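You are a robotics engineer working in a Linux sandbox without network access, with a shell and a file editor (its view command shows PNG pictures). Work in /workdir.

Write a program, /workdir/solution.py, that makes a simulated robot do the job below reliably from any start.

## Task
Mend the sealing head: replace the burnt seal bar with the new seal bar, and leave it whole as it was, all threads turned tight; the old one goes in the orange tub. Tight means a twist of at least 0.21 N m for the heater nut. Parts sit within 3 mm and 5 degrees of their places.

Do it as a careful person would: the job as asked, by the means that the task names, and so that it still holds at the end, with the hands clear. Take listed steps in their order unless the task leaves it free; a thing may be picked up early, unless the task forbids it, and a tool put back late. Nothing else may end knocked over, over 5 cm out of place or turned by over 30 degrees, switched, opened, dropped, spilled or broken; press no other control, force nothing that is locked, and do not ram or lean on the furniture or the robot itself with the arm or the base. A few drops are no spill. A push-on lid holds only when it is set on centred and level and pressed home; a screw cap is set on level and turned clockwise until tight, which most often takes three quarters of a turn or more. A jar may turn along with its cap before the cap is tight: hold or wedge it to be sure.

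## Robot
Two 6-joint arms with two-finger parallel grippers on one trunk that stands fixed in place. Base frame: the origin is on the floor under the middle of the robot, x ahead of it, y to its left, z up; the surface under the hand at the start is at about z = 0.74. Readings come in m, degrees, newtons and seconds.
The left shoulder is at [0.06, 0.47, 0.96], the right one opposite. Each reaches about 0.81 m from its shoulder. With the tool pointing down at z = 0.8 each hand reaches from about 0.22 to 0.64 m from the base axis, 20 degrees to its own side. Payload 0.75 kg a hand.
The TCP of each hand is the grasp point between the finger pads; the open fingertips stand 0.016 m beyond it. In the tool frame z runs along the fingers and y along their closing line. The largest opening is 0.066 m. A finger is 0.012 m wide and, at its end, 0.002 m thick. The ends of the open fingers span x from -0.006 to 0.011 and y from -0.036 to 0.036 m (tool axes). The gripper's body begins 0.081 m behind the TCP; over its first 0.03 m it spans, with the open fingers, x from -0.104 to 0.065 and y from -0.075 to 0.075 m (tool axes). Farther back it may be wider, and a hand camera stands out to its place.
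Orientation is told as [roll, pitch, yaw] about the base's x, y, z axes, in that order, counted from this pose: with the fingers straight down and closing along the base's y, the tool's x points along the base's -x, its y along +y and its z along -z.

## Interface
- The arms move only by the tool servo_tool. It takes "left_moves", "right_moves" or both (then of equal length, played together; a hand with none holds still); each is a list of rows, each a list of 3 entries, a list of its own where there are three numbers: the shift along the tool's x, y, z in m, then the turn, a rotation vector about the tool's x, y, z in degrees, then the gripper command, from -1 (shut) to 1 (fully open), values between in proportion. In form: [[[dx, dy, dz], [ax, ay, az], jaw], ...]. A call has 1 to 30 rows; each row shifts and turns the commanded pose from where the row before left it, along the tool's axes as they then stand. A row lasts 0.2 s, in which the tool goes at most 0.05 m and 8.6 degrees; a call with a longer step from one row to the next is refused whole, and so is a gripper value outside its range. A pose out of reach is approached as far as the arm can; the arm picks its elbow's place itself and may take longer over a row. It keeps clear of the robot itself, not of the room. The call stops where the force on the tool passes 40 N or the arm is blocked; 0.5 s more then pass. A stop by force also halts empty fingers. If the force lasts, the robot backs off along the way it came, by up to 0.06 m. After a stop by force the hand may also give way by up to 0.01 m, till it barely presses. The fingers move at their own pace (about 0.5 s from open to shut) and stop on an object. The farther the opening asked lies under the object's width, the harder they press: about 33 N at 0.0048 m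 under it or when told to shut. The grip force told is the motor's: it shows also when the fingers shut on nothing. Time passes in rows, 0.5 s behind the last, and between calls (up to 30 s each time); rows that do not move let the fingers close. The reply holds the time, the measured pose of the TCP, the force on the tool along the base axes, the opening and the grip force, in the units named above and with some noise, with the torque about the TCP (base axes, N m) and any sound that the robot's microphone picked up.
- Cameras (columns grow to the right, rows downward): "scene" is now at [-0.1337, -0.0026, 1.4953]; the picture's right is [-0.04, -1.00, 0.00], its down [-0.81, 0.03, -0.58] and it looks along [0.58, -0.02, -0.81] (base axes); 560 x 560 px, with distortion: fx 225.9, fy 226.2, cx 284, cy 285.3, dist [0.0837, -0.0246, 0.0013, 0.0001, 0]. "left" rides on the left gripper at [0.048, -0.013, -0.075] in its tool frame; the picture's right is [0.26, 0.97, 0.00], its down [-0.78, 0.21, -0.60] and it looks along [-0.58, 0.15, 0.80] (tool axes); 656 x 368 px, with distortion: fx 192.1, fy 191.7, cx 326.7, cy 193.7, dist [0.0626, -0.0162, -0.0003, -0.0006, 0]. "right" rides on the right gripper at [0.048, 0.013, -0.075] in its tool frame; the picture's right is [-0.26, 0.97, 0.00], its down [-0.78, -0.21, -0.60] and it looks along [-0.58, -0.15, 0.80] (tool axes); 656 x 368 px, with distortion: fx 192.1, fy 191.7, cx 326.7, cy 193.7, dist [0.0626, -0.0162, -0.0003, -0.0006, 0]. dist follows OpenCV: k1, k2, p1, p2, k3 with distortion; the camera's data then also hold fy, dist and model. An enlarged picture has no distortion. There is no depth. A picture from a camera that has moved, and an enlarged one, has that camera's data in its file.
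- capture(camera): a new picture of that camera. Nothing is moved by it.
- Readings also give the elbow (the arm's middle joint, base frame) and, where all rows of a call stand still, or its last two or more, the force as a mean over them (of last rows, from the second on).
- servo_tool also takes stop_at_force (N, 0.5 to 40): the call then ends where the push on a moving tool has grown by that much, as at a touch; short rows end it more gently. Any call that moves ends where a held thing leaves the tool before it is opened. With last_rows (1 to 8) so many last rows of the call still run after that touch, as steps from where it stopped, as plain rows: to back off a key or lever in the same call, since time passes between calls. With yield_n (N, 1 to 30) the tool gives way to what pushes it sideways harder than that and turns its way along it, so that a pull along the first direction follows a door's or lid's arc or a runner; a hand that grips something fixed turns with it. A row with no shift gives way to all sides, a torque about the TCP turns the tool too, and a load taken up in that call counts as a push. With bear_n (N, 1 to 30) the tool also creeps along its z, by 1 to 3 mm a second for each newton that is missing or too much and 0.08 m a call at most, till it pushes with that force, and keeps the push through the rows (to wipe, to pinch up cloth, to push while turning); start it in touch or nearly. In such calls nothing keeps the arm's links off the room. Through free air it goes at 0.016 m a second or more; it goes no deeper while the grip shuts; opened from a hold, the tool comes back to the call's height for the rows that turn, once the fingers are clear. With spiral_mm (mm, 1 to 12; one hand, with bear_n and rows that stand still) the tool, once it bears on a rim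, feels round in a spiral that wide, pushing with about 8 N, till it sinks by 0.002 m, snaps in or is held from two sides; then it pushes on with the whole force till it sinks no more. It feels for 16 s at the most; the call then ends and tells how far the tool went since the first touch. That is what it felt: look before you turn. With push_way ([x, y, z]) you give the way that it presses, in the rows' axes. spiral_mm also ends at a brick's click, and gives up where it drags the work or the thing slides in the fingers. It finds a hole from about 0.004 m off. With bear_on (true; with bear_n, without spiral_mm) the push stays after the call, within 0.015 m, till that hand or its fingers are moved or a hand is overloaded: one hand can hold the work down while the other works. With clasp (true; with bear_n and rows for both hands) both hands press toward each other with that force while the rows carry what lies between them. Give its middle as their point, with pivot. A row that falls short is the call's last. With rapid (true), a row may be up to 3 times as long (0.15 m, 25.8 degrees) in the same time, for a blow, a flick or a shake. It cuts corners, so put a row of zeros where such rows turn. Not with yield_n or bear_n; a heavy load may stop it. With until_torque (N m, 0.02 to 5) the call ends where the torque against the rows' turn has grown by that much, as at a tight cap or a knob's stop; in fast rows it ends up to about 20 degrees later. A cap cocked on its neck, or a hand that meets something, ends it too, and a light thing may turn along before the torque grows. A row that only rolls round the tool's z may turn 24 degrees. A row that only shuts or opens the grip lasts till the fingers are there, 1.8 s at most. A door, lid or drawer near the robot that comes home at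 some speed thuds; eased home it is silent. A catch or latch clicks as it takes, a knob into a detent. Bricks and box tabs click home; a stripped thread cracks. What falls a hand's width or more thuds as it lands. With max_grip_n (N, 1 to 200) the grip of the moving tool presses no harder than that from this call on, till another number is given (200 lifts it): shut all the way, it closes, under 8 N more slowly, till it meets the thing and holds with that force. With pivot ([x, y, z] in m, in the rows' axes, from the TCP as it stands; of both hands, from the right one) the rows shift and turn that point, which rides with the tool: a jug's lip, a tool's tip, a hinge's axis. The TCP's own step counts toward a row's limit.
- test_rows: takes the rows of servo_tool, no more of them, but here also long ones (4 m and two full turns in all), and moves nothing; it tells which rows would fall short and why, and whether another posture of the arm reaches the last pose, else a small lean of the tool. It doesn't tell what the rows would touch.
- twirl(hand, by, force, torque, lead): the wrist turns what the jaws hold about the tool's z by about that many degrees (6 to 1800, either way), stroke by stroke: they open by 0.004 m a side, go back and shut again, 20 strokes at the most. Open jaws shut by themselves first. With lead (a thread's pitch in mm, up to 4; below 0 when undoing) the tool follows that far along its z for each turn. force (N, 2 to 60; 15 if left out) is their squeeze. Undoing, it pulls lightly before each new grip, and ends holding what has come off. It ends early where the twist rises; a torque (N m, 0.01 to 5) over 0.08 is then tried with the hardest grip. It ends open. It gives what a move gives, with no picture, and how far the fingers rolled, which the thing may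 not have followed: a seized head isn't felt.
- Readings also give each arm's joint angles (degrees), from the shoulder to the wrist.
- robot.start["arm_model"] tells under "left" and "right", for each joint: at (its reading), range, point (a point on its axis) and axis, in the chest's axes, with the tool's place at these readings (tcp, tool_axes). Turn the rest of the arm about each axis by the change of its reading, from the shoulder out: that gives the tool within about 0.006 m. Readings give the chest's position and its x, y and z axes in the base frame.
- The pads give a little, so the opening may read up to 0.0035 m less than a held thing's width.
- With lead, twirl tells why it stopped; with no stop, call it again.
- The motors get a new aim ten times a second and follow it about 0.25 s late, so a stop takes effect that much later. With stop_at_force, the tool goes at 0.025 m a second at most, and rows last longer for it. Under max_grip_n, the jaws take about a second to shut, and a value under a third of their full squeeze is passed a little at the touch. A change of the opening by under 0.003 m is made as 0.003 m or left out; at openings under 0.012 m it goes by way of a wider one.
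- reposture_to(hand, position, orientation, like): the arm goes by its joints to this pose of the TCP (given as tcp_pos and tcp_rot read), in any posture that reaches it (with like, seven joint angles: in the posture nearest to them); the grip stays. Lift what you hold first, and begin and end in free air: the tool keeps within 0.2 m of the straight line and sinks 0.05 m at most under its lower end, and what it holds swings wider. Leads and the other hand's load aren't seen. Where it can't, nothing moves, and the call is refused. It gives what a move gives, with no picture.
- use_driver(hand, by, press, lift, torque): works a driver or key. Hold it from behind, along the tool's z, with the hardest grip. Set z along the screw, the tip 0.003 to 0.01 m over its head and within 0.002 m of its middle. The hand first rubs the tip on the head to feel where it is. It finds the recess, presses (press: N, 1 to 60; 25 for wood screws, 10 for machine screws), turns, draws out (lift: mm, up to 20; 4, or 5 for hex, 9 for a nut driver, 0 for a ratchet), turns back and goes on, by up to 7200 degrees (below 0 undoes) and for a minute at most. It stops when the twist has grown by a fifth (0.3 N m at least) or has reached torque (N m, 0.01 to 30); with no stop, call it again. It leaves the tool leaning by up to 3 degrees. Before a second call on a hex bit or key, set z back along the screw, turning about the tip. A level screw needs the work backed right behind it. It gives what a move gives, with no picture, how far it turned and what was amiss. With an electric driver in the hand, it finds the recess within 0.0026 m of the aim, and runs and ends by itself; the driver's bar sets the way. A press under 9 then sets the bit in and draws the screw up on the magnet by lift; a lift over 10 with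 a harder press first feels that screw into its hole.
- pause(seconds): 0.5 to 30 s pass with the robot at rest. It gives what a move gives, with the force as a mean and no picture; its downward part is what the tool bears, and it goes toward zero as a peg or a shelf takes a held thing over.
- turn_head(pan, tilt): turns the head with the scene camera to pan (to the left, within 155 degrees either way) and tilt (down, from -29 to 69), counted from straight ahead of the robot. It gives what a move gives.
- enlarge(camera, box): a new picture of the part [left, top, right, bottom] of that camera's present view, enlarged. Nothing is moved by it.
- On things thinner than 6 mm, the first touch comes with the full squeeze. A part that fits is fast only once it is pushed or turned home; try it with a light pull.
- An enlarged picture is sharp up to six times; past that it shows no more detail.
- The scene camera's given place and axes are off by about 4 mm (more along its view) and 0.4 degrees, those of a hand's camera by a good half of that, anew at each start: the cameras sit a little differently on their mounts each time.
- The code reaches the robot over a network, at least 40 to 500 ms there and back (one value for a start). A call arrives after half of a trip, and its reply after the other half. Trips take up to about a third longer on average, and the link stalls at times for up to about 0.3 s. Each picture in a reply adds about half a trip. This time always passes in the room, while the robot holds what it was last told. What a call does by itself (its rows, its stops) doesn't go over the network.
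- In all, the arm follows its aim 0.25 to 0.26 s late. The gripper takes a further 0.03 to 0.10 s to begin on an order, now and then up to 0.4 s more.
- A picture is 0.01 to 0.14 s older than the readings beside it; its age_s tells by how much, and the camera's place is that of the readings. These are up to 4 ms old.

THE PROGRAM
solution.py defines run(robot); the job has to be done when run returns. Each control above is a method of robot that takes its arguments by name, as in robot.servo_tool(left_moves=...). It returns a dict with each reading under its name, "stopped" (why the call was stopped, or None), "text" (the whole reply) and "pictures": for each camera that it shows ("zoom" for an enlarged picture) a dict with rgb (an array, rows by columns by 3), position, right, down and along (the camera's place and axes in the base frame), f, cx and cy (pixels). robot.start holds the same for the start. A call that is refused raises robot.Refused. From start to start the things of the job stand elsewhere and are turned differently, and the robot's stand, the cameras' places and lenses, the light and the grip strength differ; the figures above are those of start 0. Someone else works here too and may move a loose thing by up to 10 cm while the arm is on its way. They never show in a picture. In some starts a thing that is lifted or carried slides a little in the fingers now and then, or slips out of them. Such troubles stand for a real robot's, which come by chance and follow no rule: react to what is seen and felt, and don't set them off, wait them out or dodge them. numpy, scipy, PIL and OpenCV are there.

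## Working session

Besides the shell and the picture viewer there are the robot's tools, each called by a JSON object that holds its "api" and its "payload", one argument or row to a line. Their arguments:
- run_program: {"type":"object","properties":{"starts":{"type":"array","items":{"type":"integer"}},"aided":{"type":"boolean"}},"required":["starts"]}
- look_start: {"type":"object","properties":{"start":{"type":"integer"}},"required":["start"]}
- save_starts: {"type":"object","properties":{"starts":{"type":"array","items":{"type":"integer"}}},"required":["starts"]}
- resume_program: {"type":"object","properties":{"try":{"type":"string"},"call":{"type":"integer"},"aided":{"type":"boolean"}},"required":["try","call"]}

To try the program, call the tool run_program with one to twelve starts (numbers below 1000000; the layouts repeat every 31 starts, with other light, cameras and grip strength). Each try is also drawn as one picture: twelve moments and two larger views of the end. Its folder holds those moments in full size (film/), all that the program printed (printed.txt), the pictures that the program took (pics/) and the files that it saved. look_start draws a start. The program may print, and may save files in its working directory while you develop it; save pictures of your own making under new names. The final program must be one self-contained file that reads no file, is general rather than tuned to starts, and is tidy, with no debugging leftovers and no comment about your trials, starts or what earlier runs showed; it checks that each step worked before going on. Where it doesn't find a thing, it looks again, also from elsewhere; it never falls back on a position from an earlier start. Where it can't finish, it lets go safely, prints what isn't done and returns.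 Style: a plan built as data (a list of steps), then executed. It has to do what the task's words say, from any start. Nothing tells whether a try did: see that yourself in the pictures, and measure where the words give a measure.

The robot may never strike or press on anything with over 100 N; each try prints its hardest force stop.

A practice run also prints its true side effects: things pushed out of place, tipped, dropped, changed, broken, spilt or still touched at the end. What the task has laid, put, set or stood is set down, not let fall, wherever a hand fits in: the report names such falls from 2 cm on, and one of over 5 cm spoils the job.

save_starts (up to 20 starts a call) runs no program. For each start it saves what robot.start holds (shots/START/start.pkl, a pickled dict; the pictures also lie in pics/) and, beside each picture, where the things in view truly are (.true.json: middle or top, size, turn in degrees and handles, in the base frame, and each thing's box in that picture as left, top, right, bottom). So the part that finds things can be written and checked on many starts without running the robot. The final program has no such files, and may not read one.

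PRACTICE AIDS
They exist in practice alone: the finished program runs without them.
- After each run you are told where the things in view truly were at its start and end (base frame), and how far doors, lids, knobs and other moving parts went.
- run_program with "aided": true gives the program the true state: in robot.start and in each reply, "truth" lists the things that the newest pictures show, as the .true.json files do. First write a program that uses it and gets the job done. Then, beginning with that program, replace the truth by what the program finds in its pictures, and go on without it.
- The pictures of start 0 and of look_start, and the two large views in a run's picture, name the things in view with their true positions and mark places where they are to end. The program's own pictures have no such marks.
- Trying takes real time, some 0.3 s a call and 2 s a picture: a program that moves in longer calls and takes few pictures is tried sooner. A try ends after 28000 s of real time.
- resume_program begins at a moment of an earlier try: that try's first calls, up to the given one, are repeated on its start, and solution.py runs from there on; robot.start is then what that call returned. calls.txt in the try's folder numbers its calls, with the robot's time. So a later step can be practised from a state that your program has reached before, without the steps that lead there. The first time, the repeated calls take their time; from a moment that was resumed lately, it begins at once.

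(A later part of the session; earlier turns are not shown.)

```bash
cd /workdir; cat src/e_*.py src/f_*.py
```

```text
# ---------------------------------------------------------------- the table from above

def disc(cells):
    return cv2.getStructuringElement(cv2.MORPH_ELLIPSE, (cells, cells))


class Survey:
    """A map of the table, made of three enlarged pictures of the scene camera."""
    CELL, FAR, LEFT = 0.002, 0.74, 0.56
    STRIPS = np.array([-0.36, 0.0, 0.36])

    def __init__(self, views):
        self.views = views
        y, x = np.meshgrid(np.arange(self.LEFT, -self.LEFT, -self.CELL), np.arange(self.FAR, 0.16, -self.CELL))
        self.points = np.dstack([x, y, np.full_like(x, TABLE)])
        colour = np.choose(np.abs(y[..., None] - self.STRIPS).argmin(-1)[..., None], [
            sample(view.channel("any"), view.pixels(apply(inv(view.pose), self.points))) for view in views])
        self.colour = colour = cv2.GaussianBlur(colour, (0, 0), 1.0)
        tint = -colour[..., 1:].mean(-1)
        usual = np.median(tint[tint > 0.06])
        green = (tint > 0.3 * usual) & (colour[..., 1] < -0.1 * usual)
        self.green = cv2.morphologyEx(green.astype(np.uint8), cv2.MORPH_OPEN, disc(5))
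        self.top = cv2.fillConvexPoly(np.zeros_like(self.green), cv2.convexHull(cv2.findNonZero(self.green)), 1)
        slope = norm(np.dstack(np.gradient(colour * [0.5, 1, 1], axis=(0, 1))))
        even = cv2.morphologyEx(((slope < 0.012) & (self.green < self.top)).astype(np.uint8), cv2.MORPH_OPEN, disc(5))
        _, labels, stats, _ = cv2.connectedComponentsWithStats(even)
        board = even & (stats[labels, cv2.CC_STAT_AREA] > 0.03 / self.CELL ** 2)
        self.ground = self.green | board
        self.room = self.distances(self.ground)

    def distances(self, mask):
        return cv2.distanceTransform(np.pad(mask, 1), cv2.DIST_L2, 5)[1:-1, 1:-1] * self.CELL

    def cells(self, points):
        return ([self.LEFT, self.FAR] - np.asarray(points)[..., 1::-1]) / self.CELL

    def read(self, layer, points):
        return sample(layer, self.cells(points))[..., 0]

    def view_of(self, T):
        return self.views[np.abs(T[1, 3] - self.STRIPS).argmin()]

    def along_rays(self, points, z):
        """The points at height z that the scene camera sees in the same place."""
        eye = self.views[0].pose[:3, 3]
        return eye + (points - eye) * (z - eye[2]) / (points[..., 2:] - eye[2])

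    def blurred(self, mask, width):
        return cv2.GaussianBlur(mask.astype(np.float32), (0, 0), width / self.CELL)

    def cover(self, points):
        """The cells that a thing with these corners hides, with a margin."""
        hull = cv2.convexHull(self.cells(self.along_rays(points, TABLE)).astype(np.int32))
        return cv2.dilate(cv2.fillConvexPoly(np.zeros_like(self.top), hull, 1), disc(13)) > 0

    def patches(self, thing, skipped):
        """For each cell: how much of the thing's colour lies about it."""
        share = self.blurred(thing.colour(*cv2.split(self.colour)) & (self.ground < self.top) & ~skipped, thing.patch)
        return share * (self.blurred(self.ground, 0.03) > 0.3) if thing.alone else share

    def changes(self, thing, skipped):
        """For each cell: how much has changed about it since the thing was lost, above all to its colour."""
        changed = (norm(self.colour - thing.before) > 0.15) & (self.top > 0) & ~skipped
        changed = cv2.morphologyEx(changed.astype(np.uint8), cv2.MORPH_OPEN, disc(3))
        return self.blurred(changed * (0.6 + 0.4 * thing.colour(*cv2.split(self.colour))), thing.patch)

    def refine(self, T, solids):
        """The best pose on the table close to T, and the share of the outline that shows there."""
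        T, score = search(self.view_of(T), T, solids, [0.01, 0.01, 0.001, 0.01, 0.01, 0.3], 0.015, SMALL_TWISTS, 2)
        return level(*T[:2, 3], TABLE, yaw_of(T)), score

    def find(self, thing, solids, patches):
        """The poses at which a thing may lie, and their ratings: its outline is tried on the best patches."""
        found = []
        places = self.along_rays(self.points, TABLE + corners_of(solids)[:, 2].max() / 2)
        for _ in range(6):
            peak = np.unravel_index(patches.argmax(), patches.shape)
            if patches[peak] < 0.12:
                break
            T = level(*places[peak][:2], TABLE)
            rough = [level(*self.along_rays(guess[:3, 3], TABLE), yaw_of(guess))
                     for guess in guesses(self.view_of(T), T, solids, 0.015 + 0.6 * thing.length, thing.twists())]
            T, score = best(self.refine(T, solids) for T in rough)
            if thing.repeats == 1:
                T, score = best([(T, score), self.refine(T @ level(0, 0, 0, np.pi), solids)])
            found.append((T, score + patches[peak] / 2))
            patches[norm(places - places[peak]) < 0.02 + thing.length] = 0
        return found

    def relief(self, solids):
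        """For each cell: how high these solids reach over it or close by."""
        layer = np.zeros(self.top.shape, np.float32)
        for points in sorted((solid.points for solid in solids), key=lambda points: points[:, 2].max()):
            cv2.fillConvexPoly(layer, cv2.convexHull(self.cells(points).round().astype(np.int32)), points[:, 2].max())
        return cv2.dilate(layer, disc(3))

    def clearance(self, corners):
        """How far each cell is from all that stands on the green, but for the thing with these corners."""
        return self.distances(self.green | (self.distances(self.top) < 0.01) | self.cover(corners))


# ---------------------------------------------------------------- looking

WORKPLACE = np.array([0.36, 0.0])
WIDE, NARROW = 0.17, 0.05


def grip_on(T, height, yaw=0.0):
    return T @ level(0, 0, height, yaw) @ pose(R=DOWN)


def search_widely(view, poses, solids, twists):
    """The best fit about any of these poses; if that is poor, the thing may be leaning on something."""
    slack = [0.02, 0.02, 0.01, 6 * DEG, 6 * DEG, 15 * DEG]
    results = [search(view, T, solids, slack, WIDE, twists) for T in poses]
    if best(results)[1] < 0.55:
        tips = np.array([(0, 0, 0), (22, 0, 0), (-22, 0, 0), (0, 14, 0), (0, -14, 0)]) * DEG
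        twists = np.union1d(twists.round(3), (np.arange(-40, 41, 10) * DEG).round(3))
        results += [search(view, T @ pose(R=turn(tip)), solids, slack, WIDE, twists) for T in poses for tip in tips]
    return best(results)


class Job:
    """The robot and what it knows of the table."""

    def __init__(self, robot):
        self.robot, self.reading = robot, robot.start
        self.arms = {side: Arm(self, side) for side in ("left", "right")}
        self.lens = View(robot.start["pictures"]["scene"])
        self.things = make_things()
        self.head, self.tub = self.things["head"], self.things["tub"]
        self.chart, self.charted, self.clutter, self.home = None, False, False, None
        self.aspect = np.pi / 2

    def call(self, name, **arguments):
        reply = getattr(self.robot, name)(**arguments)
        if "left_tcp_pos" in reply:
            self.reading = reply
        return reply

    def enlarge(self, camera, lens, points, margin):
        uv = lens.pixels(apply(inv(lens.pose), points))
        lo = np.clip(uv.min(0) - margin, 0, lens.size - 30)
        hi = np.clip(uv.max(0) + margin, lo + 30, lens.size)
        reply = self.call("enlarge", camera=camera, box=[int(k) for k in (*lo, *hi)])
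        return View(reply["pictures"]["zoom"])

    def solids(self, thing, doubtful=None):
        """A thing's shape; for the head, with the parts that are in it now, of which a doubtful one only hides."""
        if thing is not self.head:
            return thing.solids
        parts = [solid for part in self.things.values() if part.fitted for solid in placed(
            part.solids, raised(pose(part.seat), part.rise), seen=not part.close_fit and part is not doubtful)]
        return CARRIER + parts + ([] if self.things["heater block"].fitted else POCKET)

    def corners(self, thing):
        return apply(thing.pose, corners_of(self.solids(thing)))

    def seat(self, part):
        return self.head.pose @ pose(part.seat)

    def holder(self, part):
        return next((arm for arm in self.arms.values() if arm.load is part), None)

    def nearest_arm(self, *poses):
        return min(self.arms.values(), key=lambda arm: max(map(arm.distance, poses)))

    def stand_back(self, arm):
        """Take the hand to its own side, out of the scene camera's view and the other arm's way."""
        rest = grip_on(level(0.28, 0.44 * np.sign(arm.chain.shoulder[1]), TABLE), 0.21)
        T = arm.pose()
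        if norm(T[:2, 3] - rest[:2, 3]) > 0.04 or T[2, 3] < rest[2, 3] - 0.04:
            if T[2, 3] < TABLE + 0.12:
                arm.move(backed(T, TABLE + 0.13 - T[2, 3]), 0.015)
            arm.move(rest, 0.045)

    def make_way_for(self, arm):
        for other in self.arms.values():
            if other is not arm:
                self.stand_back(other)

    def survey(self):
        """Map the table, unless nothing has been moved since the last map."""
        if self.charted:
            return
        for arm in self.arms.values():
            self.stand_back(arm)
        self.chart = Survey([self.enlarge("scene", self.lens, box(0.29, (y - 0.2, y + 0.2), (TABLE, TABLE + 0.05))
                                          + [0.46, 0, 0], 4) for y in Survey.STRIPS])
        self.locate(self.head)
        self.locate(self.tub)
        self.charted = True

    def covered(self, things):
        return np.any([self.chart.cover(self.corners(thing)) for thing in things] + [self.chart.top < 0], 0)

    def lose(self, thing):
        """From now on the thing is to be sought where it was, and wherever the map has changed."""
        place = self.chart.cover(thing.corners(self.seat(thing) if thing.fitted else thing.pose))
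        thing.before = np.where(place[..., None], np.inf, self.chart.colour)

    def locate(self, thing):
        """Find a thing in the map. What a hand has measured stays, unless the thing has moved."""
        others = [other for other in self.things.values() if other is not thing and other.pose is not None]
        if thing.before is None:
            patches = self.chart.patches(thing, self.covered(others) | self.clutter & thing.alone)
        else:
            patches = self.chart.changes(thing, self.covered([other for other in others if other.alone]))
        found = sorted(((thing.pose, rating + 0.15) if thing.lies_at(T) else (T, rating) for T, rating in
                        self.chart.find(thing, self.solids(thing), patches)), key=lambda result: -result[1])
        T = best([(thing.pose, thing.rating)] + found)[0]
        if T is None or thing.before is not None:
            self.seek(thing, [T for T, _ in found if self.nearest_arm(T).distance(T) < 0.68][:3])
        elif T is not thing.pose:
            thing.place(T)

    def seek(self, thing, places):
        """Look for a thing at these places with a hand camera, each time from the other side than before."""
        results = [(None, 0.45)]
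        for T in places:
            on_head = thing.alone and self.near_head(T[:2, 3])
            heights = (0, 0.022, 0.042, 0.064) if on_head else (0,)
            spots = self.chart.along_rays(T[:3, 3], TABLE + np.array(heights)[:, None])
            arm, self.aspect = self.nearest_arm(pose(spots.mean(0))), -self.aspect
            x, y, _ = spots.mean(0) - arm.chain.shoulder
            self.make_way_for(arm)
            arm.opening = 0.066
            arm.move(grip_on(level(*spots.mean(0), np.arctan2(y, x) + self.aspect), 0.135) @ pose((-0.035, 0, 0)))
            if on_head:
                with suppress(Trouble):
                    self.look_at_head(arm, WIDE)
            results.append(self.examine(arm, thing, [level(*spot, yaw_of(T)) for spot in spots]))
            if results[-1][1] > 0.65:
                break
        T = best(results)[0]
        if T is None:
            raise Trouble(f"the {thing.name} is not to be seen")
        thing.place(T)
        thing.before = None

    def near_head(self, points):
        return norm(points - self.head.pose[:2, 3]).min() < 0.17

    def picture(self, arm, poses, solids, spread):
        """A hand camera's view of the solids at these poses, past the part in that hand."""
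        corners = corners_of([solid for solid in solids if solid.channel])
        view = arm.view(np.vstack([apply(T, corners) for T in poses]), 8 + 190 * spread)
        if arm.load:
            view.screens += placed(arm.load.solids, inv(view.pose) @ arm.carried())
        return view

    def examine(self, arm, thing, poses):
        """How a thing lies near one of these poses, on any of its faces; and the rating of that."""
        view, results = self.picture(arm, poses, thing.solids, WIDE), []
        for face in thing.faces:
            lean = thing.rolled(face * DEG)
            T, score = search_widely(view, poses, placed(self.solids(thing), lean, True), np.arange(-90, 90, 10) * DEG)
            if thing.telltale and face == 0:
                score += 0.6 * (fit(view, T, thing.telltale, [0.0005] * 3 + [0.01] * 3, (3, 3))[1] - 0.45)
            results.append((T @ lean, score))
        return best(results)

    def look_at(self, arm, thing, spread):
        """Measure a thing that lies loose."""
        solids = placed(thing.solids, thing.lean, seen=True)
        view = self.picture(arm, [thing.pose], solids, spread)
        if spread > NARROW:
            T, score = search_widely(view, [thing.pose], solids, thing.twists(10))
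        else:
            T, score = search(view, thing.pose, solids, [0.005] * 3 + [6 * DEG] * 3, spread)
        if score < 0.35:
            self.lose(thing)
            raise Trouble(f"the {thing.name} is not where it was")
        thing.place(T @ thing.lean)

    def look_at_head(self, arm, spread, doubtful=None):
        """Measure the head. As it stands level on the table, it also shows the errors of the arm's readings."""
        old, tight = self.head.pose, arm.sighted
        solids = self.solids(self.head, doubtful)
        view = self.picture(arm, [old], solids, spread)
        T, score = search(view, old, solids, [0.02, 0.02, 0.006, 2 * DEG, 2 * DEG, 10 * DEG] + PLAY, spread,
                          SMALL_TWISTS)
        if score < 0.5 or not tight:
            other, better = search(view, old, solids, [0.03, 0.03, 0.015, 6 * DEG, 6 * DEG, 15 * DEG] + PLAY, WIDE,
                                   np.arange(-8, 9, 4) * DEG)
            if better > score + 0.1 * tight - 0.05:
                T, score, tight = other, better, False
        if score < 0.35:
            raise Trouble("the head is not where it was")
        seen, q, before = inv(arm.pose()) @ T, arm.joints(), arm.offsets
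        give = np.array([0.05, 0.05, 0.5] if arm.sighted else [0.007, 0.007, 0.5 * DEG])

        def head(x):
            return level(*(old[:2, 3] + x[6:8]), TABLE, yaw_of(old) + x[8])

        def misses(x):
            return np.r_[gap(arm.chain.fk(q + x[:6]) @ seen, head(x)) / ([3e-4] * 3 + [0.004] * 3),
                         (x[:6] - before) / ((0.5 if tight else 2.5) * DEG), x[6:] / give]

        x = least_squares(misses, np.r_[before, 0, 0, 0]).x
        arm.offsets, arm.sighted, self.head.pose = x[:6], True, head(x)

    def look_at_seat(self, arm, part):
        """Measure how a part sits in the head: its pose against its seat."""
        self.look_at_head(arm, WIDE, part)
        seat, spread = raised(self.seat(part), part.rise), 0.08
        slack = [0.001, 0.001, 0.008, DEG, DEG, DEG] if part.thread else [0.002, 0.002, 0.003] + [4 * DEG] * 3
        T, score = search(self.picture(arm, [seat], part.solids, spread), seat, part.solids, slack, spread)
        if score < 0.35:
            raise Trouble(f"the {part.name} does not show in its place")
        return inv(self.seat(part)) @ T

    def look_at_load(self, arm):
        """Measure how the held part sits between the fingers."""
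        tool, solids = arm.pose(), placed(arm.load.solids, arm.held, seen=True)
        view = arm.view(apply(tool, corners_of(solids)), 22)
        slack = [0.006, 0.002, 0.006, 0.4 * DEG, (4 if arm.load.thread else 8) * DEG, 0.4 * DEG]
        T, score = search(view, tool, solids, slack, 0.08)
        for pitch in np.array([10, -10, 20, -20]) * DEG:
            if score < 0.55:
                T, score = best([(T, score), search(view, tool @ pose(R=turn([0, pitch, 0])), solids, slack, 0.08)])
        if score < 0.35:
            raise Trouble(f"the {arm.load.name} does not show in the hand")
        arm.held = inv(tool) @ T @ arm.held
```

```bash
cd /workdir; cat src/g_*.py src/h_*.py
```

```text
# ---------------------------------------------------------------- handling

LONGEST = 0.583          # the arm's span, shoulder to wrist, at which it still works well
LOW, CARRYING = 0.045, 0.095     # a part's underside at these heights clears the tub, and the head
CLEARANCE = 0.0096       # of the open fingers around a part, both sides together
STROKE, PITCH = 330 * DEG, 0.00125
RUN_DOWN = 1950 * DEG    # from the top of its thread, a nut surely turns this far before it bears
SNUG, FIRM, TIGHT = 0.15, 0.25, 0.34     # N m, as read with the wrist's own friction


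def grasp_for(arm, poses, height, yaws=(0, np.pi), longest=LONGEST):
    """The tool's pose on a thing that is to be held at all these poses: upright, or leaning to reach."""
    def cost(option):
        yaw, pitch, roll = option
        G = grip_on(np.eye(4), height, yaw) @ pose(R=turn([roll, pitch, 0]))
        short = max(arm.chain.span(T @ G) for T in poses) - longest
        return 40 * max(0, short) + abs(pitch) + 3 * abs(roll) + 0.3 * abs(np.sin(yaw)), G

    def handiness(option):
        return option[0] + 0.05 * sum(arm.chain.posture(T @ option[1])[5] ** 2 for T in poses)

    leans = [(pitch * DEG, roll * DEG) for pitch in range(-36, 37, 3) for roll in (0, -8, 8)]
    return min((min((cost((yaw, *lean)) for lean in leans), key=lambda option: option[0]) for yaw in yaws),
               key=handiness)[1]


def close_in(arm, target, look, distances=(0.085, 0.03)):
    """Go to the pose that `target` gives, looking from each of two distances on the way."""
    for distance, spread in zip(distances, (WIDE, NARROW)):
        arm.move(backed(target(), distance))
        look(spread)
    arm.move(backed(target(), 0.021), 0.01)
    arm.settle(backed(target(), 0.021), 0.002, 0.004)
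    arm.move(target(), 0.008)
    if (inv(arm.pose()) @ target())[2, 3] > 0.007:
        raise Trouble("the fingers have met something")
    arm.settle(target(), 0.001)


def close_in_on_seat(job, arm, part, G):
    job.make_way_for(arm)
    arm.opening = part.width + CLEARANCE
    close_in(arm, lambda: raised(job.seat(part), part.rise) @ G, lambda spread: job.look_at_head(arm, spread),
             (0.15 - part.seat[2] - part.grip, max(0.03, 0.1 - part.seat[2] - part.grip)))


def check_width(arm, width, name, margin=0.003):
    if abs(arm.width() - width) > margin:
        raise Trouble(f"the {name} is not between the fingers")


def take_hold(arm, part, G, T):
    """Shut the fingers on the part that lies at T, with the grasp G."""
    width = 2 * part.length if abs(G[0, 1]) > 0.7 and not part.thread else part.width
    slip = (inv(arm.pose()) @ T @ G)[:3, 3] * [1, 0, 1]
    across = G[:3, :3].T @ np.round(G[:3, 1])
    arm.grip(0)
    check_width(arm, width, part.name, 0.003 if part.fitted else 0.012)
    arm.held = pose(slip, turn(np.cross(across, [0, 1, 0]))) @ inv(G)


def rise_to(arm, height):
    """Raise the held part straight up to this height over the table."""
    for _ in range(2):
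        rest = TABLE + height - arm.carried()[2, 3]
        if rest > 0.006:
            arm.move(raised(arm.pose(), rest), 0.005)


def lift(job, arm, part):
    """Raise the gripped part till it is free, and see how it sits in the hand."""
    height = CARRYING if part.fitted else LOW
    arm.load, arm.gauge, part.fitted, part.pose = part, arm.width(), False, None
    rise_to(arm, height)
    check_width(arm, arm.gauge, part.name, 0.012)
    arm.gauge = arm.width()
    job.look_at_load(arm)


def pick_from_table(job, arm, part):
    yaws = np.arange(0, 360, 15 if part.thread else 90 if part.length < 0.032 else 180) * DEG
    G = grasp_for(arm, [part.pose], part.grip, yaws)
    job.make_way_for(arm)
    arm.opening = 0.066 if abs(G[0, 1]) > 0.7 and not part.thread else part.width + 0.02
    close_in(arm, lambda: part.pose @ G, lambda spread: job.look_at(arm, part, spread))
    take_hold(arm, part, G, part.pose)
    lift(job, arm, part)


def pick_from_head(job, arm, part):
    """Take a part out of the head, if a light pull shows it to be free."""
    G = grasp_for(arm, [job.seat(part)], part.grip)
    close_in_on_seat(job, arm, part, G)
    take_hold(arm, part, G, raised(job.seat(part), part.rise))
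    start = arm.pose()
    arm.move(raised(start, 0.016), 0.004, free=False)
    if arm.pose()[2, 3] < start[2, 3] + 0.006:
        part.rise /= 2
        raise Trouble(f"the {part.name} is stuck in the head")
    part.rise = 0.0
    lift(job, arm, part)


def handiest(arm, T):
    """Among the turns of T that look alike for the held part, the one that twists the wrist least."""
    poses = [T @ level(0, 0, 0, yaw) for yaw in np.arange(arm.load.repeats) * 2 * np.pi / arm.load.repeats]
    return min(poses, key=lambda T: abs(arm.chain.posture(T @ inv(arm.held))[5]) + 20 * max(
        0, arm.chain.span(T @ inv(arm.held)) - LONGEST))


def free_spot(job, arm, part):
    """A pose on open ground, well within the arm's reach and near the workplace."""
    chart, options = job.chart, []
    points = chart.points[::3, ::3]
    reach, distance = norm(points[..., :2] - arm.chain.shoulder[:2]), norm(points[..., :2] - WORKPLACE)
    excess = np.maximum(0, [reach - 0.46, 0.3 - reach, points[..., 0] - 0.47, 0.2 - distance]).sum(0)
    for yaw in np.arange(0, 180, 30) * DEG:
        end = part.length * np.array([np.cos(yaw), np.sin(yaw), 0])
        room = np.min([chart.read(chart.room, points + k * end) for k in (-1, 0, 1)], 0)
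        cost = distance + 4 * excess + 12 * np.maximum(0, 0.05 - room)
        x, y, _ = points[np.unravel_index(cost.argmin(), cost.shape)]
        on_board = not chart.green[tuple(chart.cells([x, y]).round().astype(int)[::-1])]
        T = handiest(arm, level(x, y, TABLE + 0.008 * on_board, yaw))
        options.append((cost.min() + 0.01 * abs(arm.chain.posture(T @ inv(arm.held))[5]), T))
    return min(options, key=lambda option: option[0])[1]


def check_load(arm):
    check_width(arm, arm.gauge, arm.load.name)


def carry_over(job, arm, T):
    """Bring the held part over T, high enough to pass the head if that is in the way."""
    way = np.linspace(arm.carried()[:2, 3], T[:2, 3], 20)
    rise_to(arm, CARRYING if norm(way - job.head.pose[:2, 3]).min() < 0.17 else LOW)
    arm.move(at_height(T, max(arm.carried()[2, 3], T[2, 3] + 0.03)) @ inv(arm.held), 0.025)
    check_load(arm)


def release(arm):
    arm.grip(min(0.066, arm.width() + CLEARANCE))
    arm.load = None


def set_down(job, arm, T):
    """Stand the held part at T, and see that it stays there."""
    part, job.charted = arm.load, False
    carry_over(job, arm, T)
    with suppress(Trouble):
        job.look_at_load(arm)
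    arm.move(raised(T, -0.004) @ inv(arm.held), 0.012, free=False)
    check_load(arm)
    T = arm.carried()
    release(arm)
    part.pose, part.lean = level(*T[:3, 3], yaw_of(T)), None
    arm.move(backed(arm.pose(), 0.035), 0.01)
    job.look_at(arm, part, WIDE)


def sits_square(arm):
    """Whether the held part is fit to be put into the head."""
    return (tilt_of(arm.held) < 6 * DEG and abs(arm.held[0, 3]) < 0.005
            and abs(arm.held[2, 3] - arm.load.grip) < 0.0065 and abs(arm.gauge - arm.load.width) < 0.003)


def way_in(job, arm):
    """The turn of the held part in its seat.

    A nut tips easily about the fingers' closing line. That line is laid along the arm, the way
    that the hand is pushed when it meets something.
    """
    part, seat = arm.load, job.seat(arm.load)
    if not part.thread:
        return inv(seat) @ handiest(arm, seat)

    def cost(twist):
        tool = seat @ twist @ inv(arm.held)
        return abs(np.cos(arm.chain.posture(tool)[5])) - tool[:2, 0] @ (seat - job.head.pose)[:2, 3]

    return min((level(0, 0, 0, yaw) for yaw in np.arange(0, 360, 10) * DEG), key=cost)


def vantage(arm, tool):
    """A pose beside this one, from which the camera sees past the held part to what lies under the tool."""
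    if arm.load.thread:
        return tool @ pose((-0.033, 0, 0))
    return min((tool @ pose((0.025, side * 0.6 * arm.load.length, 0)) for side in (-1, 1)), key=arm.chain.span)


def insert(job, arm):
    """Lower the held part into its place in the head, and let it go once it is seen to be there."""
    part, twist = arm.load, way_in(job, arm)

    def tool(height, aside=(0, 0)):
        return job.seat(part) @ twist @ pose((*aside, height)) @ inv(arm.held)

    def height(along=0.0):
        return apply(arm.carried(), [along, 0, 0])[2] - job.seat(part)[2, 3]

    def home():
        if part.close_fit:
            return max(height(-part.length), height(part.length)) < 0.0017
        return height() < part.thread + 0.0035

    def look():
        check_load(arm)
        job.look_at_load(arm)
        job.look_at_head(arm, NARROW)

    carry_over(job, arm, vantage(arm, tool(0)) @ arm.held)
    job.look_at_head(arm, WIDE)
    for aside in 0.001 * np.array([(0, 0), (0, 0), (1, 0), (-1, 0), (0, 1), (0, -1)]):
        arm.move(tool(part.entry + 0.008), 0.01)
        look()
        if not sits_square(arm):
            break
        arm.settle(tool(part.entry + 0.005, aside), 0.0005)
        arm.move(tool(part.entry - 0.007, aside), 0.003, free=False)
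        if part.close_fit and height() < part.entry - 0.003:
            arm.wiggle()
        elif height() < part.entry - 0.0035:
            arm.move(tool(part.thread - 0.003), 0.004, free=False)
        arm.relax()
        look()
        if home():
            release(arm)
            part.fitted, part.rise, job.charted = True, part.thread, False
            return arm.move(backed(arm.pose(), 0.03), 0.008)
        arm.move(raised(arm.pose(), part.entry + 0.006 - height()), 0.004)
    raise Trouble(f"the {part.name} does not go in")


def centre_on(job, arm, nut):
    """Bring the open fingers round a nut on its stud, so that it lies on the wrist's axis."""
    sits = job.look_at_seat(arm, nut)
    nut.rise = np.clip((nut.rise + sits[2, 3]) / 2, 0, nut.thread)
    x, y, _ = apply(job.seat(nut), sits[:3, 3])
    target = grip_on(level(x, y, job.seat(nut)[2, 3]), turning_height(nut), yaw_of(arm.pose()) + np.pi)
    arm.settle(target, 0.0008, 0.0015, 3)
    arm.relax()


def turning_height(nut):
    """The grasp point's height over the seat, at which the fingertips clear the block's top plate."""
    return 0.0245 + 0.6 * nut.rise


def wind_back(job, arm, nut, to):
    arm.relax()
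    arm.roll(to, nut.width + CLEARANCE, until_torque=0.3)
    centre_on(job, arm, nut)


def reach_for(job, nut):
    """Bring the nearer hand round a nut on its stud; return that arm."""
    arm = job.nearest_arm(job.seat(nut))
    close_in_on_seat(job, arm, nut, grasp_for(arm, [job.seat(nut)], turning_height(nut) - nut.rise))
    job.charted = False
    return arm


def spin(job, arm, nut, angle):
    """Turn a nut by strokes of the wrist: anticlockwise for an angle over 0, else only till it bears."""
    strokes = int(abs(angle) / STROKE) + 1
    half, lead = angle / strokes / 2, PITCH * angle / strokes / (2 * np.pi)
    for _ in range(strokes):
        wind_back(job, arm, nut, -half)
        free = arm.roll(half, 0, 0.002 - lead, **({"until_torque": SNUG} if angle < 0 else {}))
        check_width(arm, nut.width, nut.name)
        nut.rise, nut.to_go = np.clip(nut.rise + lead, 0, nut.thread), nut.to_go + 2 * half
        if angle < 0 and not free:
            return


def twist(job, arm, nut, torque):
    """Turn a nut clockwise till it resists with this torque, or stays firm under slipping fingers.

    Return the angle that this took.
    """
    felt, angle = [0, 0, 0], 0
    for _ in range(4):
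        wind_back(job, arm, nut, STROKE / 2)
        arm.grip(0)
        check_width(arm, nut.width, nut.name)
        end = angle + STROKE - 20 * DEG
        while angle < end:
            step = (20 if max(felt[-2:]) < 0.11 else 6) * DEG
            arm.play([((0, 0, 0), (0, 0, step))])
            felt.append(arm.get("wrist_torque")[2])
            angle += step
            if np.mean(felt[-3:]) > torque or np.count_nonzero(np.array(felt) > FIRM) > 12:
                return angle
    let_go_of(job, arm, nut)
    raise Setback(f"the {nut.name} does not get tight")


def let_go_of(job, arm, nut):
    """Open the fingers, see how high the nut stands on its stud, and draw the hand back."""
    arm.relax()
    release(arm)
    nut.rise = np.clip(job.look_at_seat(arm, nut)[2, 3], 0, nut.thread)
    arm.move(backed(arm.pose(), 0.025), 0.008)


def drag_head(job, goal):
    """Slide the head over the table by its heater block, bearing part of its weight."""
    block = job.things["heater block"]
    arm = job.nearest_arm(job.head.pose, goal)
    G = grasp_for(arm, [job.seat(block), goal @ pose(block.seat)], block.grip + 0.002, longest=0.57)
    close_in_on_seat(job, arm, block, G)
    job.home, job.charted = job.head.pose if job.home is None else job.home, False
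    arm.grip(0)
    check_width(arm, block.width, block.name)
    held, rest = inv(arm.pose()) @ job.head.pose, (goal - job.head.pose)[:2, 3]
    pull = 8 * rest / norm(rest)
    for _ in range(6):
        arm.move(goal @ inv(held), 0.008, free=False, force=(*pull, 8))
        T = arm.pose() @ held
        job.head.pose = level(*T[:2, 3], TABLE, yaw_of(T))
        check_width(arm, block.width, block.name)
        rest = (goal - T)[:2, 3]
        if norm(rest) < 0.006:
            break
        pull = pull + 450 * rest * min(1, 0.015 / norm(rest))
    arm.relax()
    release(arm)
    arm.move(backed(arm.pose(), 0.05), 0.01)
    job.look_at_head(arm, WIDE)


# ---------------------------------------------------------------- steps

def measure_cameras(job):
    """The fingertips in each hand camera's picture show how that camera sits on its mount."""
    for arm in job.arms.values():
        job.stand_back(arm)
        tips = fingertips(arm.width())
        view = arm.view(apply(arm.pose(), np.vstack([solid.points[:4] for solid in tips])), 45)
        view.screens = []
        T, score = fit(view, arm.pose(), tips, [0.004] * 6, (30, 20, 12, 6, 3, 3))
        if score < 0.4:
            raise Trouble(f"the {arm.side} fingertips do not show")
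        arm.mount_shift = inv(T) @ arm.pose() @ arm.mount_shift


def clear_workplace(job, bar):
    job.survey()
    job.locate(bar)
    if job.clutter is False:
        job.clutter = (job.chart.ground == 0) & ~job.covered([job.head, job.tub, bar])
    if norm(bar.pose[:2, 3] - WORKPLACE) < 0.16:
        lay_aside(job, fetch(job, bar))


def overreach(job, T):
    """By how much the head at T is too far for easy work.

    Each nut needs one arm upright over it, and the bar needs both; but the arm by the tub may lean.
    """
    nuts = [T @ pose((x, 0, 0)) for x in (-STUD_X, STUD_X)]
    ways = [job.nearest_arm(nut).distance(nut) for nut in nuts] + [job.arms["left"].distance(T)]
    leaning = job.arms["right"].distance(T)
    return max(0, max(ways) - 0.552) + 0.4 * max(0, leaning - 0.552)


def draw_near(job):
    job.survey()
    start, chart = job.head.pose, job.chart
    if overreach(job, start) < 0.015:
        return
    clearance, inland = chart.clearance(job.corners(job.head)), chart.distances(chart.top)
    foot = apply(start, [[x, y, 0] for x in np.linspace(-0.085, 0.085, 9) for y in (-0.048, 0.048)])

    def cost(T):
        shift = T[:3, 3] - start[:3, 3]
        room = chart.read(clearance, foot + np.linspace(0.2, 1, 9)[:, None, None] * shift).min()
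        edge = chart.read(inland, T[None, None, :3, 3]).min()
        return 0.08 * norm(shift) + overreach(job, T) + 3 * max(0, 0.015 - room) + 1.5 * max(0, 0.062 - edge)

    goal = min((level(*(WORKPLACE + [dx, dy]), TABLE, yaw_of(start)) for dx in np.arange(-0.06, 0.06, 0.005)
                for dy in np.arange(-0.05, 0.051, 0.005)), key=cost)
    drag_head(job, goal)
    if overreach(job, job.head.pose) > overreach(job, goal) + 0.02:
        raise Trouble("the head is not yet within reach")


def fetch(job, part, arm=None):
    """Get a part into a hand, from wherever it is now; return that arm."""
    holder = job.holder(part)
    if holder:
        job.look_at_load(holder)
        return holder
    job.survey()
    if part.fitted:
        arm = arm or job.nearest_arm(job.seat(part))
        pick_from_head(job, arm, part)
    else:
        job.locate(part)
        arm = arm or job.nearest_arm(part.pose)
        pick_from_table(job, arm, part)
    return arm


def lay_aside(job, arm):
    set_down(job, arm, free_spot(job, arm, arm.load))


def undo(job, nut):
    if not nut.fitted or nut.rise > nut.thread - 0.002:
        return
    arm = reach_for(job, nut)
    spin(job, arm, nut, 2 * np.pi * ((nut.thread - nut.rise) / PITCH + 1.5))
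    let_go_of(job, arm, nut)
    if nut.rise < nut.thread - 0.003:
        raise Trouble(f"the {nut.name} is still on its thread")
    nut.rise = nut.thread


def take_off(job, part):
    if part.thread:
        undo(job, part)
    if part.fitted or job.holder(part):
        roomy = job.nearest_arm(job.tub.pose)
        lay_aside(job, fetch(job, part, roomy if not part.thread and roomy.distance(job.head.pose) < 0.572 else None))
    else:
        job.survey()
        job.locate(part)


def scrap(job, part):
    job.survey()
    if part.pose is not None and np.all(np.abs((inv(job.tub.pose) @ part.pose)[:2, 3]) < (0.055, 0.04)):
        return
    arm = fetch(job, part, job.nearest_arm(job.tub.pose) if part.fitted else None)
    carry_over(job, arm, handiest(arm, job.tub.pose))
    job.look_at(arm, job.tub, WIDE)
    set_down(job, arm, handiest(arm, at_height(job.tub.pose, TABLE + 0.003)))


def put_on(job, part):
    arm = fetch(job, part)
    for _ in range(2):
        if not sits_square(arm):
            lay_aside(job, arm)
            arm = fetch(job, part)
    insert(job, arm)
    sits = job.look_at_seat(arm, part)
    if norm(sits[:3, 3] - [0, 0, part.thread]) > 0.003 or norm(rotvec(sits)) > 4 * DEG:
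        raise Trouble(f"the {part.name} sits askew")
    part.to_go = RUN_DOWN


def inspect(job, *parts):
    """From across the head, see that these parts sit level and right down in their places."""
    arm = job.nearest_arm(job.head.pose)
    job.make_way_for(arm)
    arm.opening = 0.066
    across = [grip_on(job.head.pose, 0.12, side * np.pi / 2) @ pose((0.02, 0, 0)) for side in (-1, 1)]
    arm.move(at_height(arm.pose(), max(arm.pose()[2, 3], TABLE + 0.12)))
    arm.move(min(across, key=arm.chain.span))
    for part in parts:
        sits = job.look_at_seat(arm, part)
        if sits[2, 3] > 0.003 or abs(rotvec(sits)[1]) > 2 * DEG:
            raise Setback(f"the {part.name} does not sit right down")


def run_down(job, nut):
    """Screw a nut down to just over the block, which would rock on the bar under a single nut."""
    arm = reach_for(job, nut)
    spin(job, arm, nut, -nut.to_go)
    let_go_of(job, arm, nut)
    if nut.rise > nut.thread - 0.001:
        raise Setback(f"the {nut.name} does not take its thread")
    if nut.rise > 0.004:
        nut.to_go = 2 * np.pi * (nut.rise - 0.002) / PITCH
        raise Trouble(f"the {nut.name} has not come down")


def level_block(job, nut):
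    """Turn a nut till the block rocks up against the other one, and back till it lies flat again."""
    arm = reach_for(job, nut)
    twist(job, arm, nut, SNUG)
    spin(job, arm, nut, 110 * DEG)
    let_go_of(job, arm, nut)


def tighten(job, nut):
    """Turn a nut tight; tell whether it was tight already."""
    arm = reach_for(job, nut)
    angle = twist(job, arm, nut, TIGHT)
    let_go_of(job, arm, nut)
    return angle < 45 * DEG


def try_nuts(job, *nuts):
    if not any(tighten(job, nut) for nut in 2 * nuts):
        raise Trouble("the nuts do not stay tight")


def push_back(job):
    job.survey()
    if job.home is not None:
        drag_head(job, job.home)
        job.survey()
        if norm(job.head.pose[:2, 3] - job.home[:2, 3]) > 0.025:
            raise Trouble("the head is not yet at its place")


GET_READY = [
    ("measure the hand cameras", measure_cameras),
    ("clear the workplace", clear_workplace, "new bar"),
    ("draw the head between the arms", draw_near),
]
MEND = [
    ("undo the left nut", undo, "left nut"),
    ("take off the left nut", take_off, "left nut"),
    ("undo the right nut", undo, "right nut"),
    ("take off the right nut", take_off, "right nut"),
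    ("lift off the heater block", take_off, "heater block"),
    ("put the burnt bar in the tub", scrap, "burnt bar"),
    ("lay in the new bar", put_on, "new bar"),
    ("set the heater block back", put_on, "heater block"),
    ("see that the block lies flat", inspect, "heater block"),
    ("set the right nut on its stud", put_on, "right nut"),
    ("run the right nut down", run_down, "right nut"),
    ("set the left nut on its stud", put_on, "left nut"),
    ("run the left nut down", run_down, "left nut"),
    ("level the heater block", level_block, "left nut"),
    ("tighten the right nut", tighten, "right nut"),
    ("tighten the left nut", tighten, "left nut"),
    ("try both nuts once more", try_nuts, "right nut", "left nut"),
    ("see that all parts are home", inspect, "heater block", "right nut", "left nut"),
    ("push the head back to its place", push_back),
]
PLAN = GET_READY + MEND


# ---------------------------------------------------------------- running the plan

def recover(job):
    """After a trouble: note what has slipped out, set down or let go of all else, and get the hands clear."""
    job.charted = False
    for arm in job.arms.values():
        if arm.load and abs(arm.width() - arm.gauge) > 0.003:
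            arm.load = None
        if arm.load:
            lay_aside(job, arm)
        elif arm.opening == 0:
            arm.relax()
            release(arm)
        job.stand_back(arm)


def attempt(job, action, *things):
    """Do a step, trying again after a trouble; tell whether it got done."""
    for count in range(7):
        try:
            if count:
                recover(job)
                job.survey()
            action(job, *things)
            return True
        except (Trouble, job.robot.Refused, ValueError, IndexError, cv2.error) as trouble:
            print(f"  trouble: {trouble}")
    return False


def run(robot):
    job, number, setbacks = Job(robot), 0, 0
    while number < len(PLAN) and setbacks < 4:
        words, action, *names = PLAN[number]
        print(words)
        try:
            if not attempt(job, action, *[job.things[name] for name in names]):
                break
            number += 1
        except Setback as setback:
            print(f"  setback: {setback}")
            number, setbacks = len(GET_READY), setbacks + 1
    attempt(job, recover)
    left = [step[0] for step in PLAN[number:]]
    print("Not done: " + "; ".join(left) if left else "The sealing head is mended.")
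```

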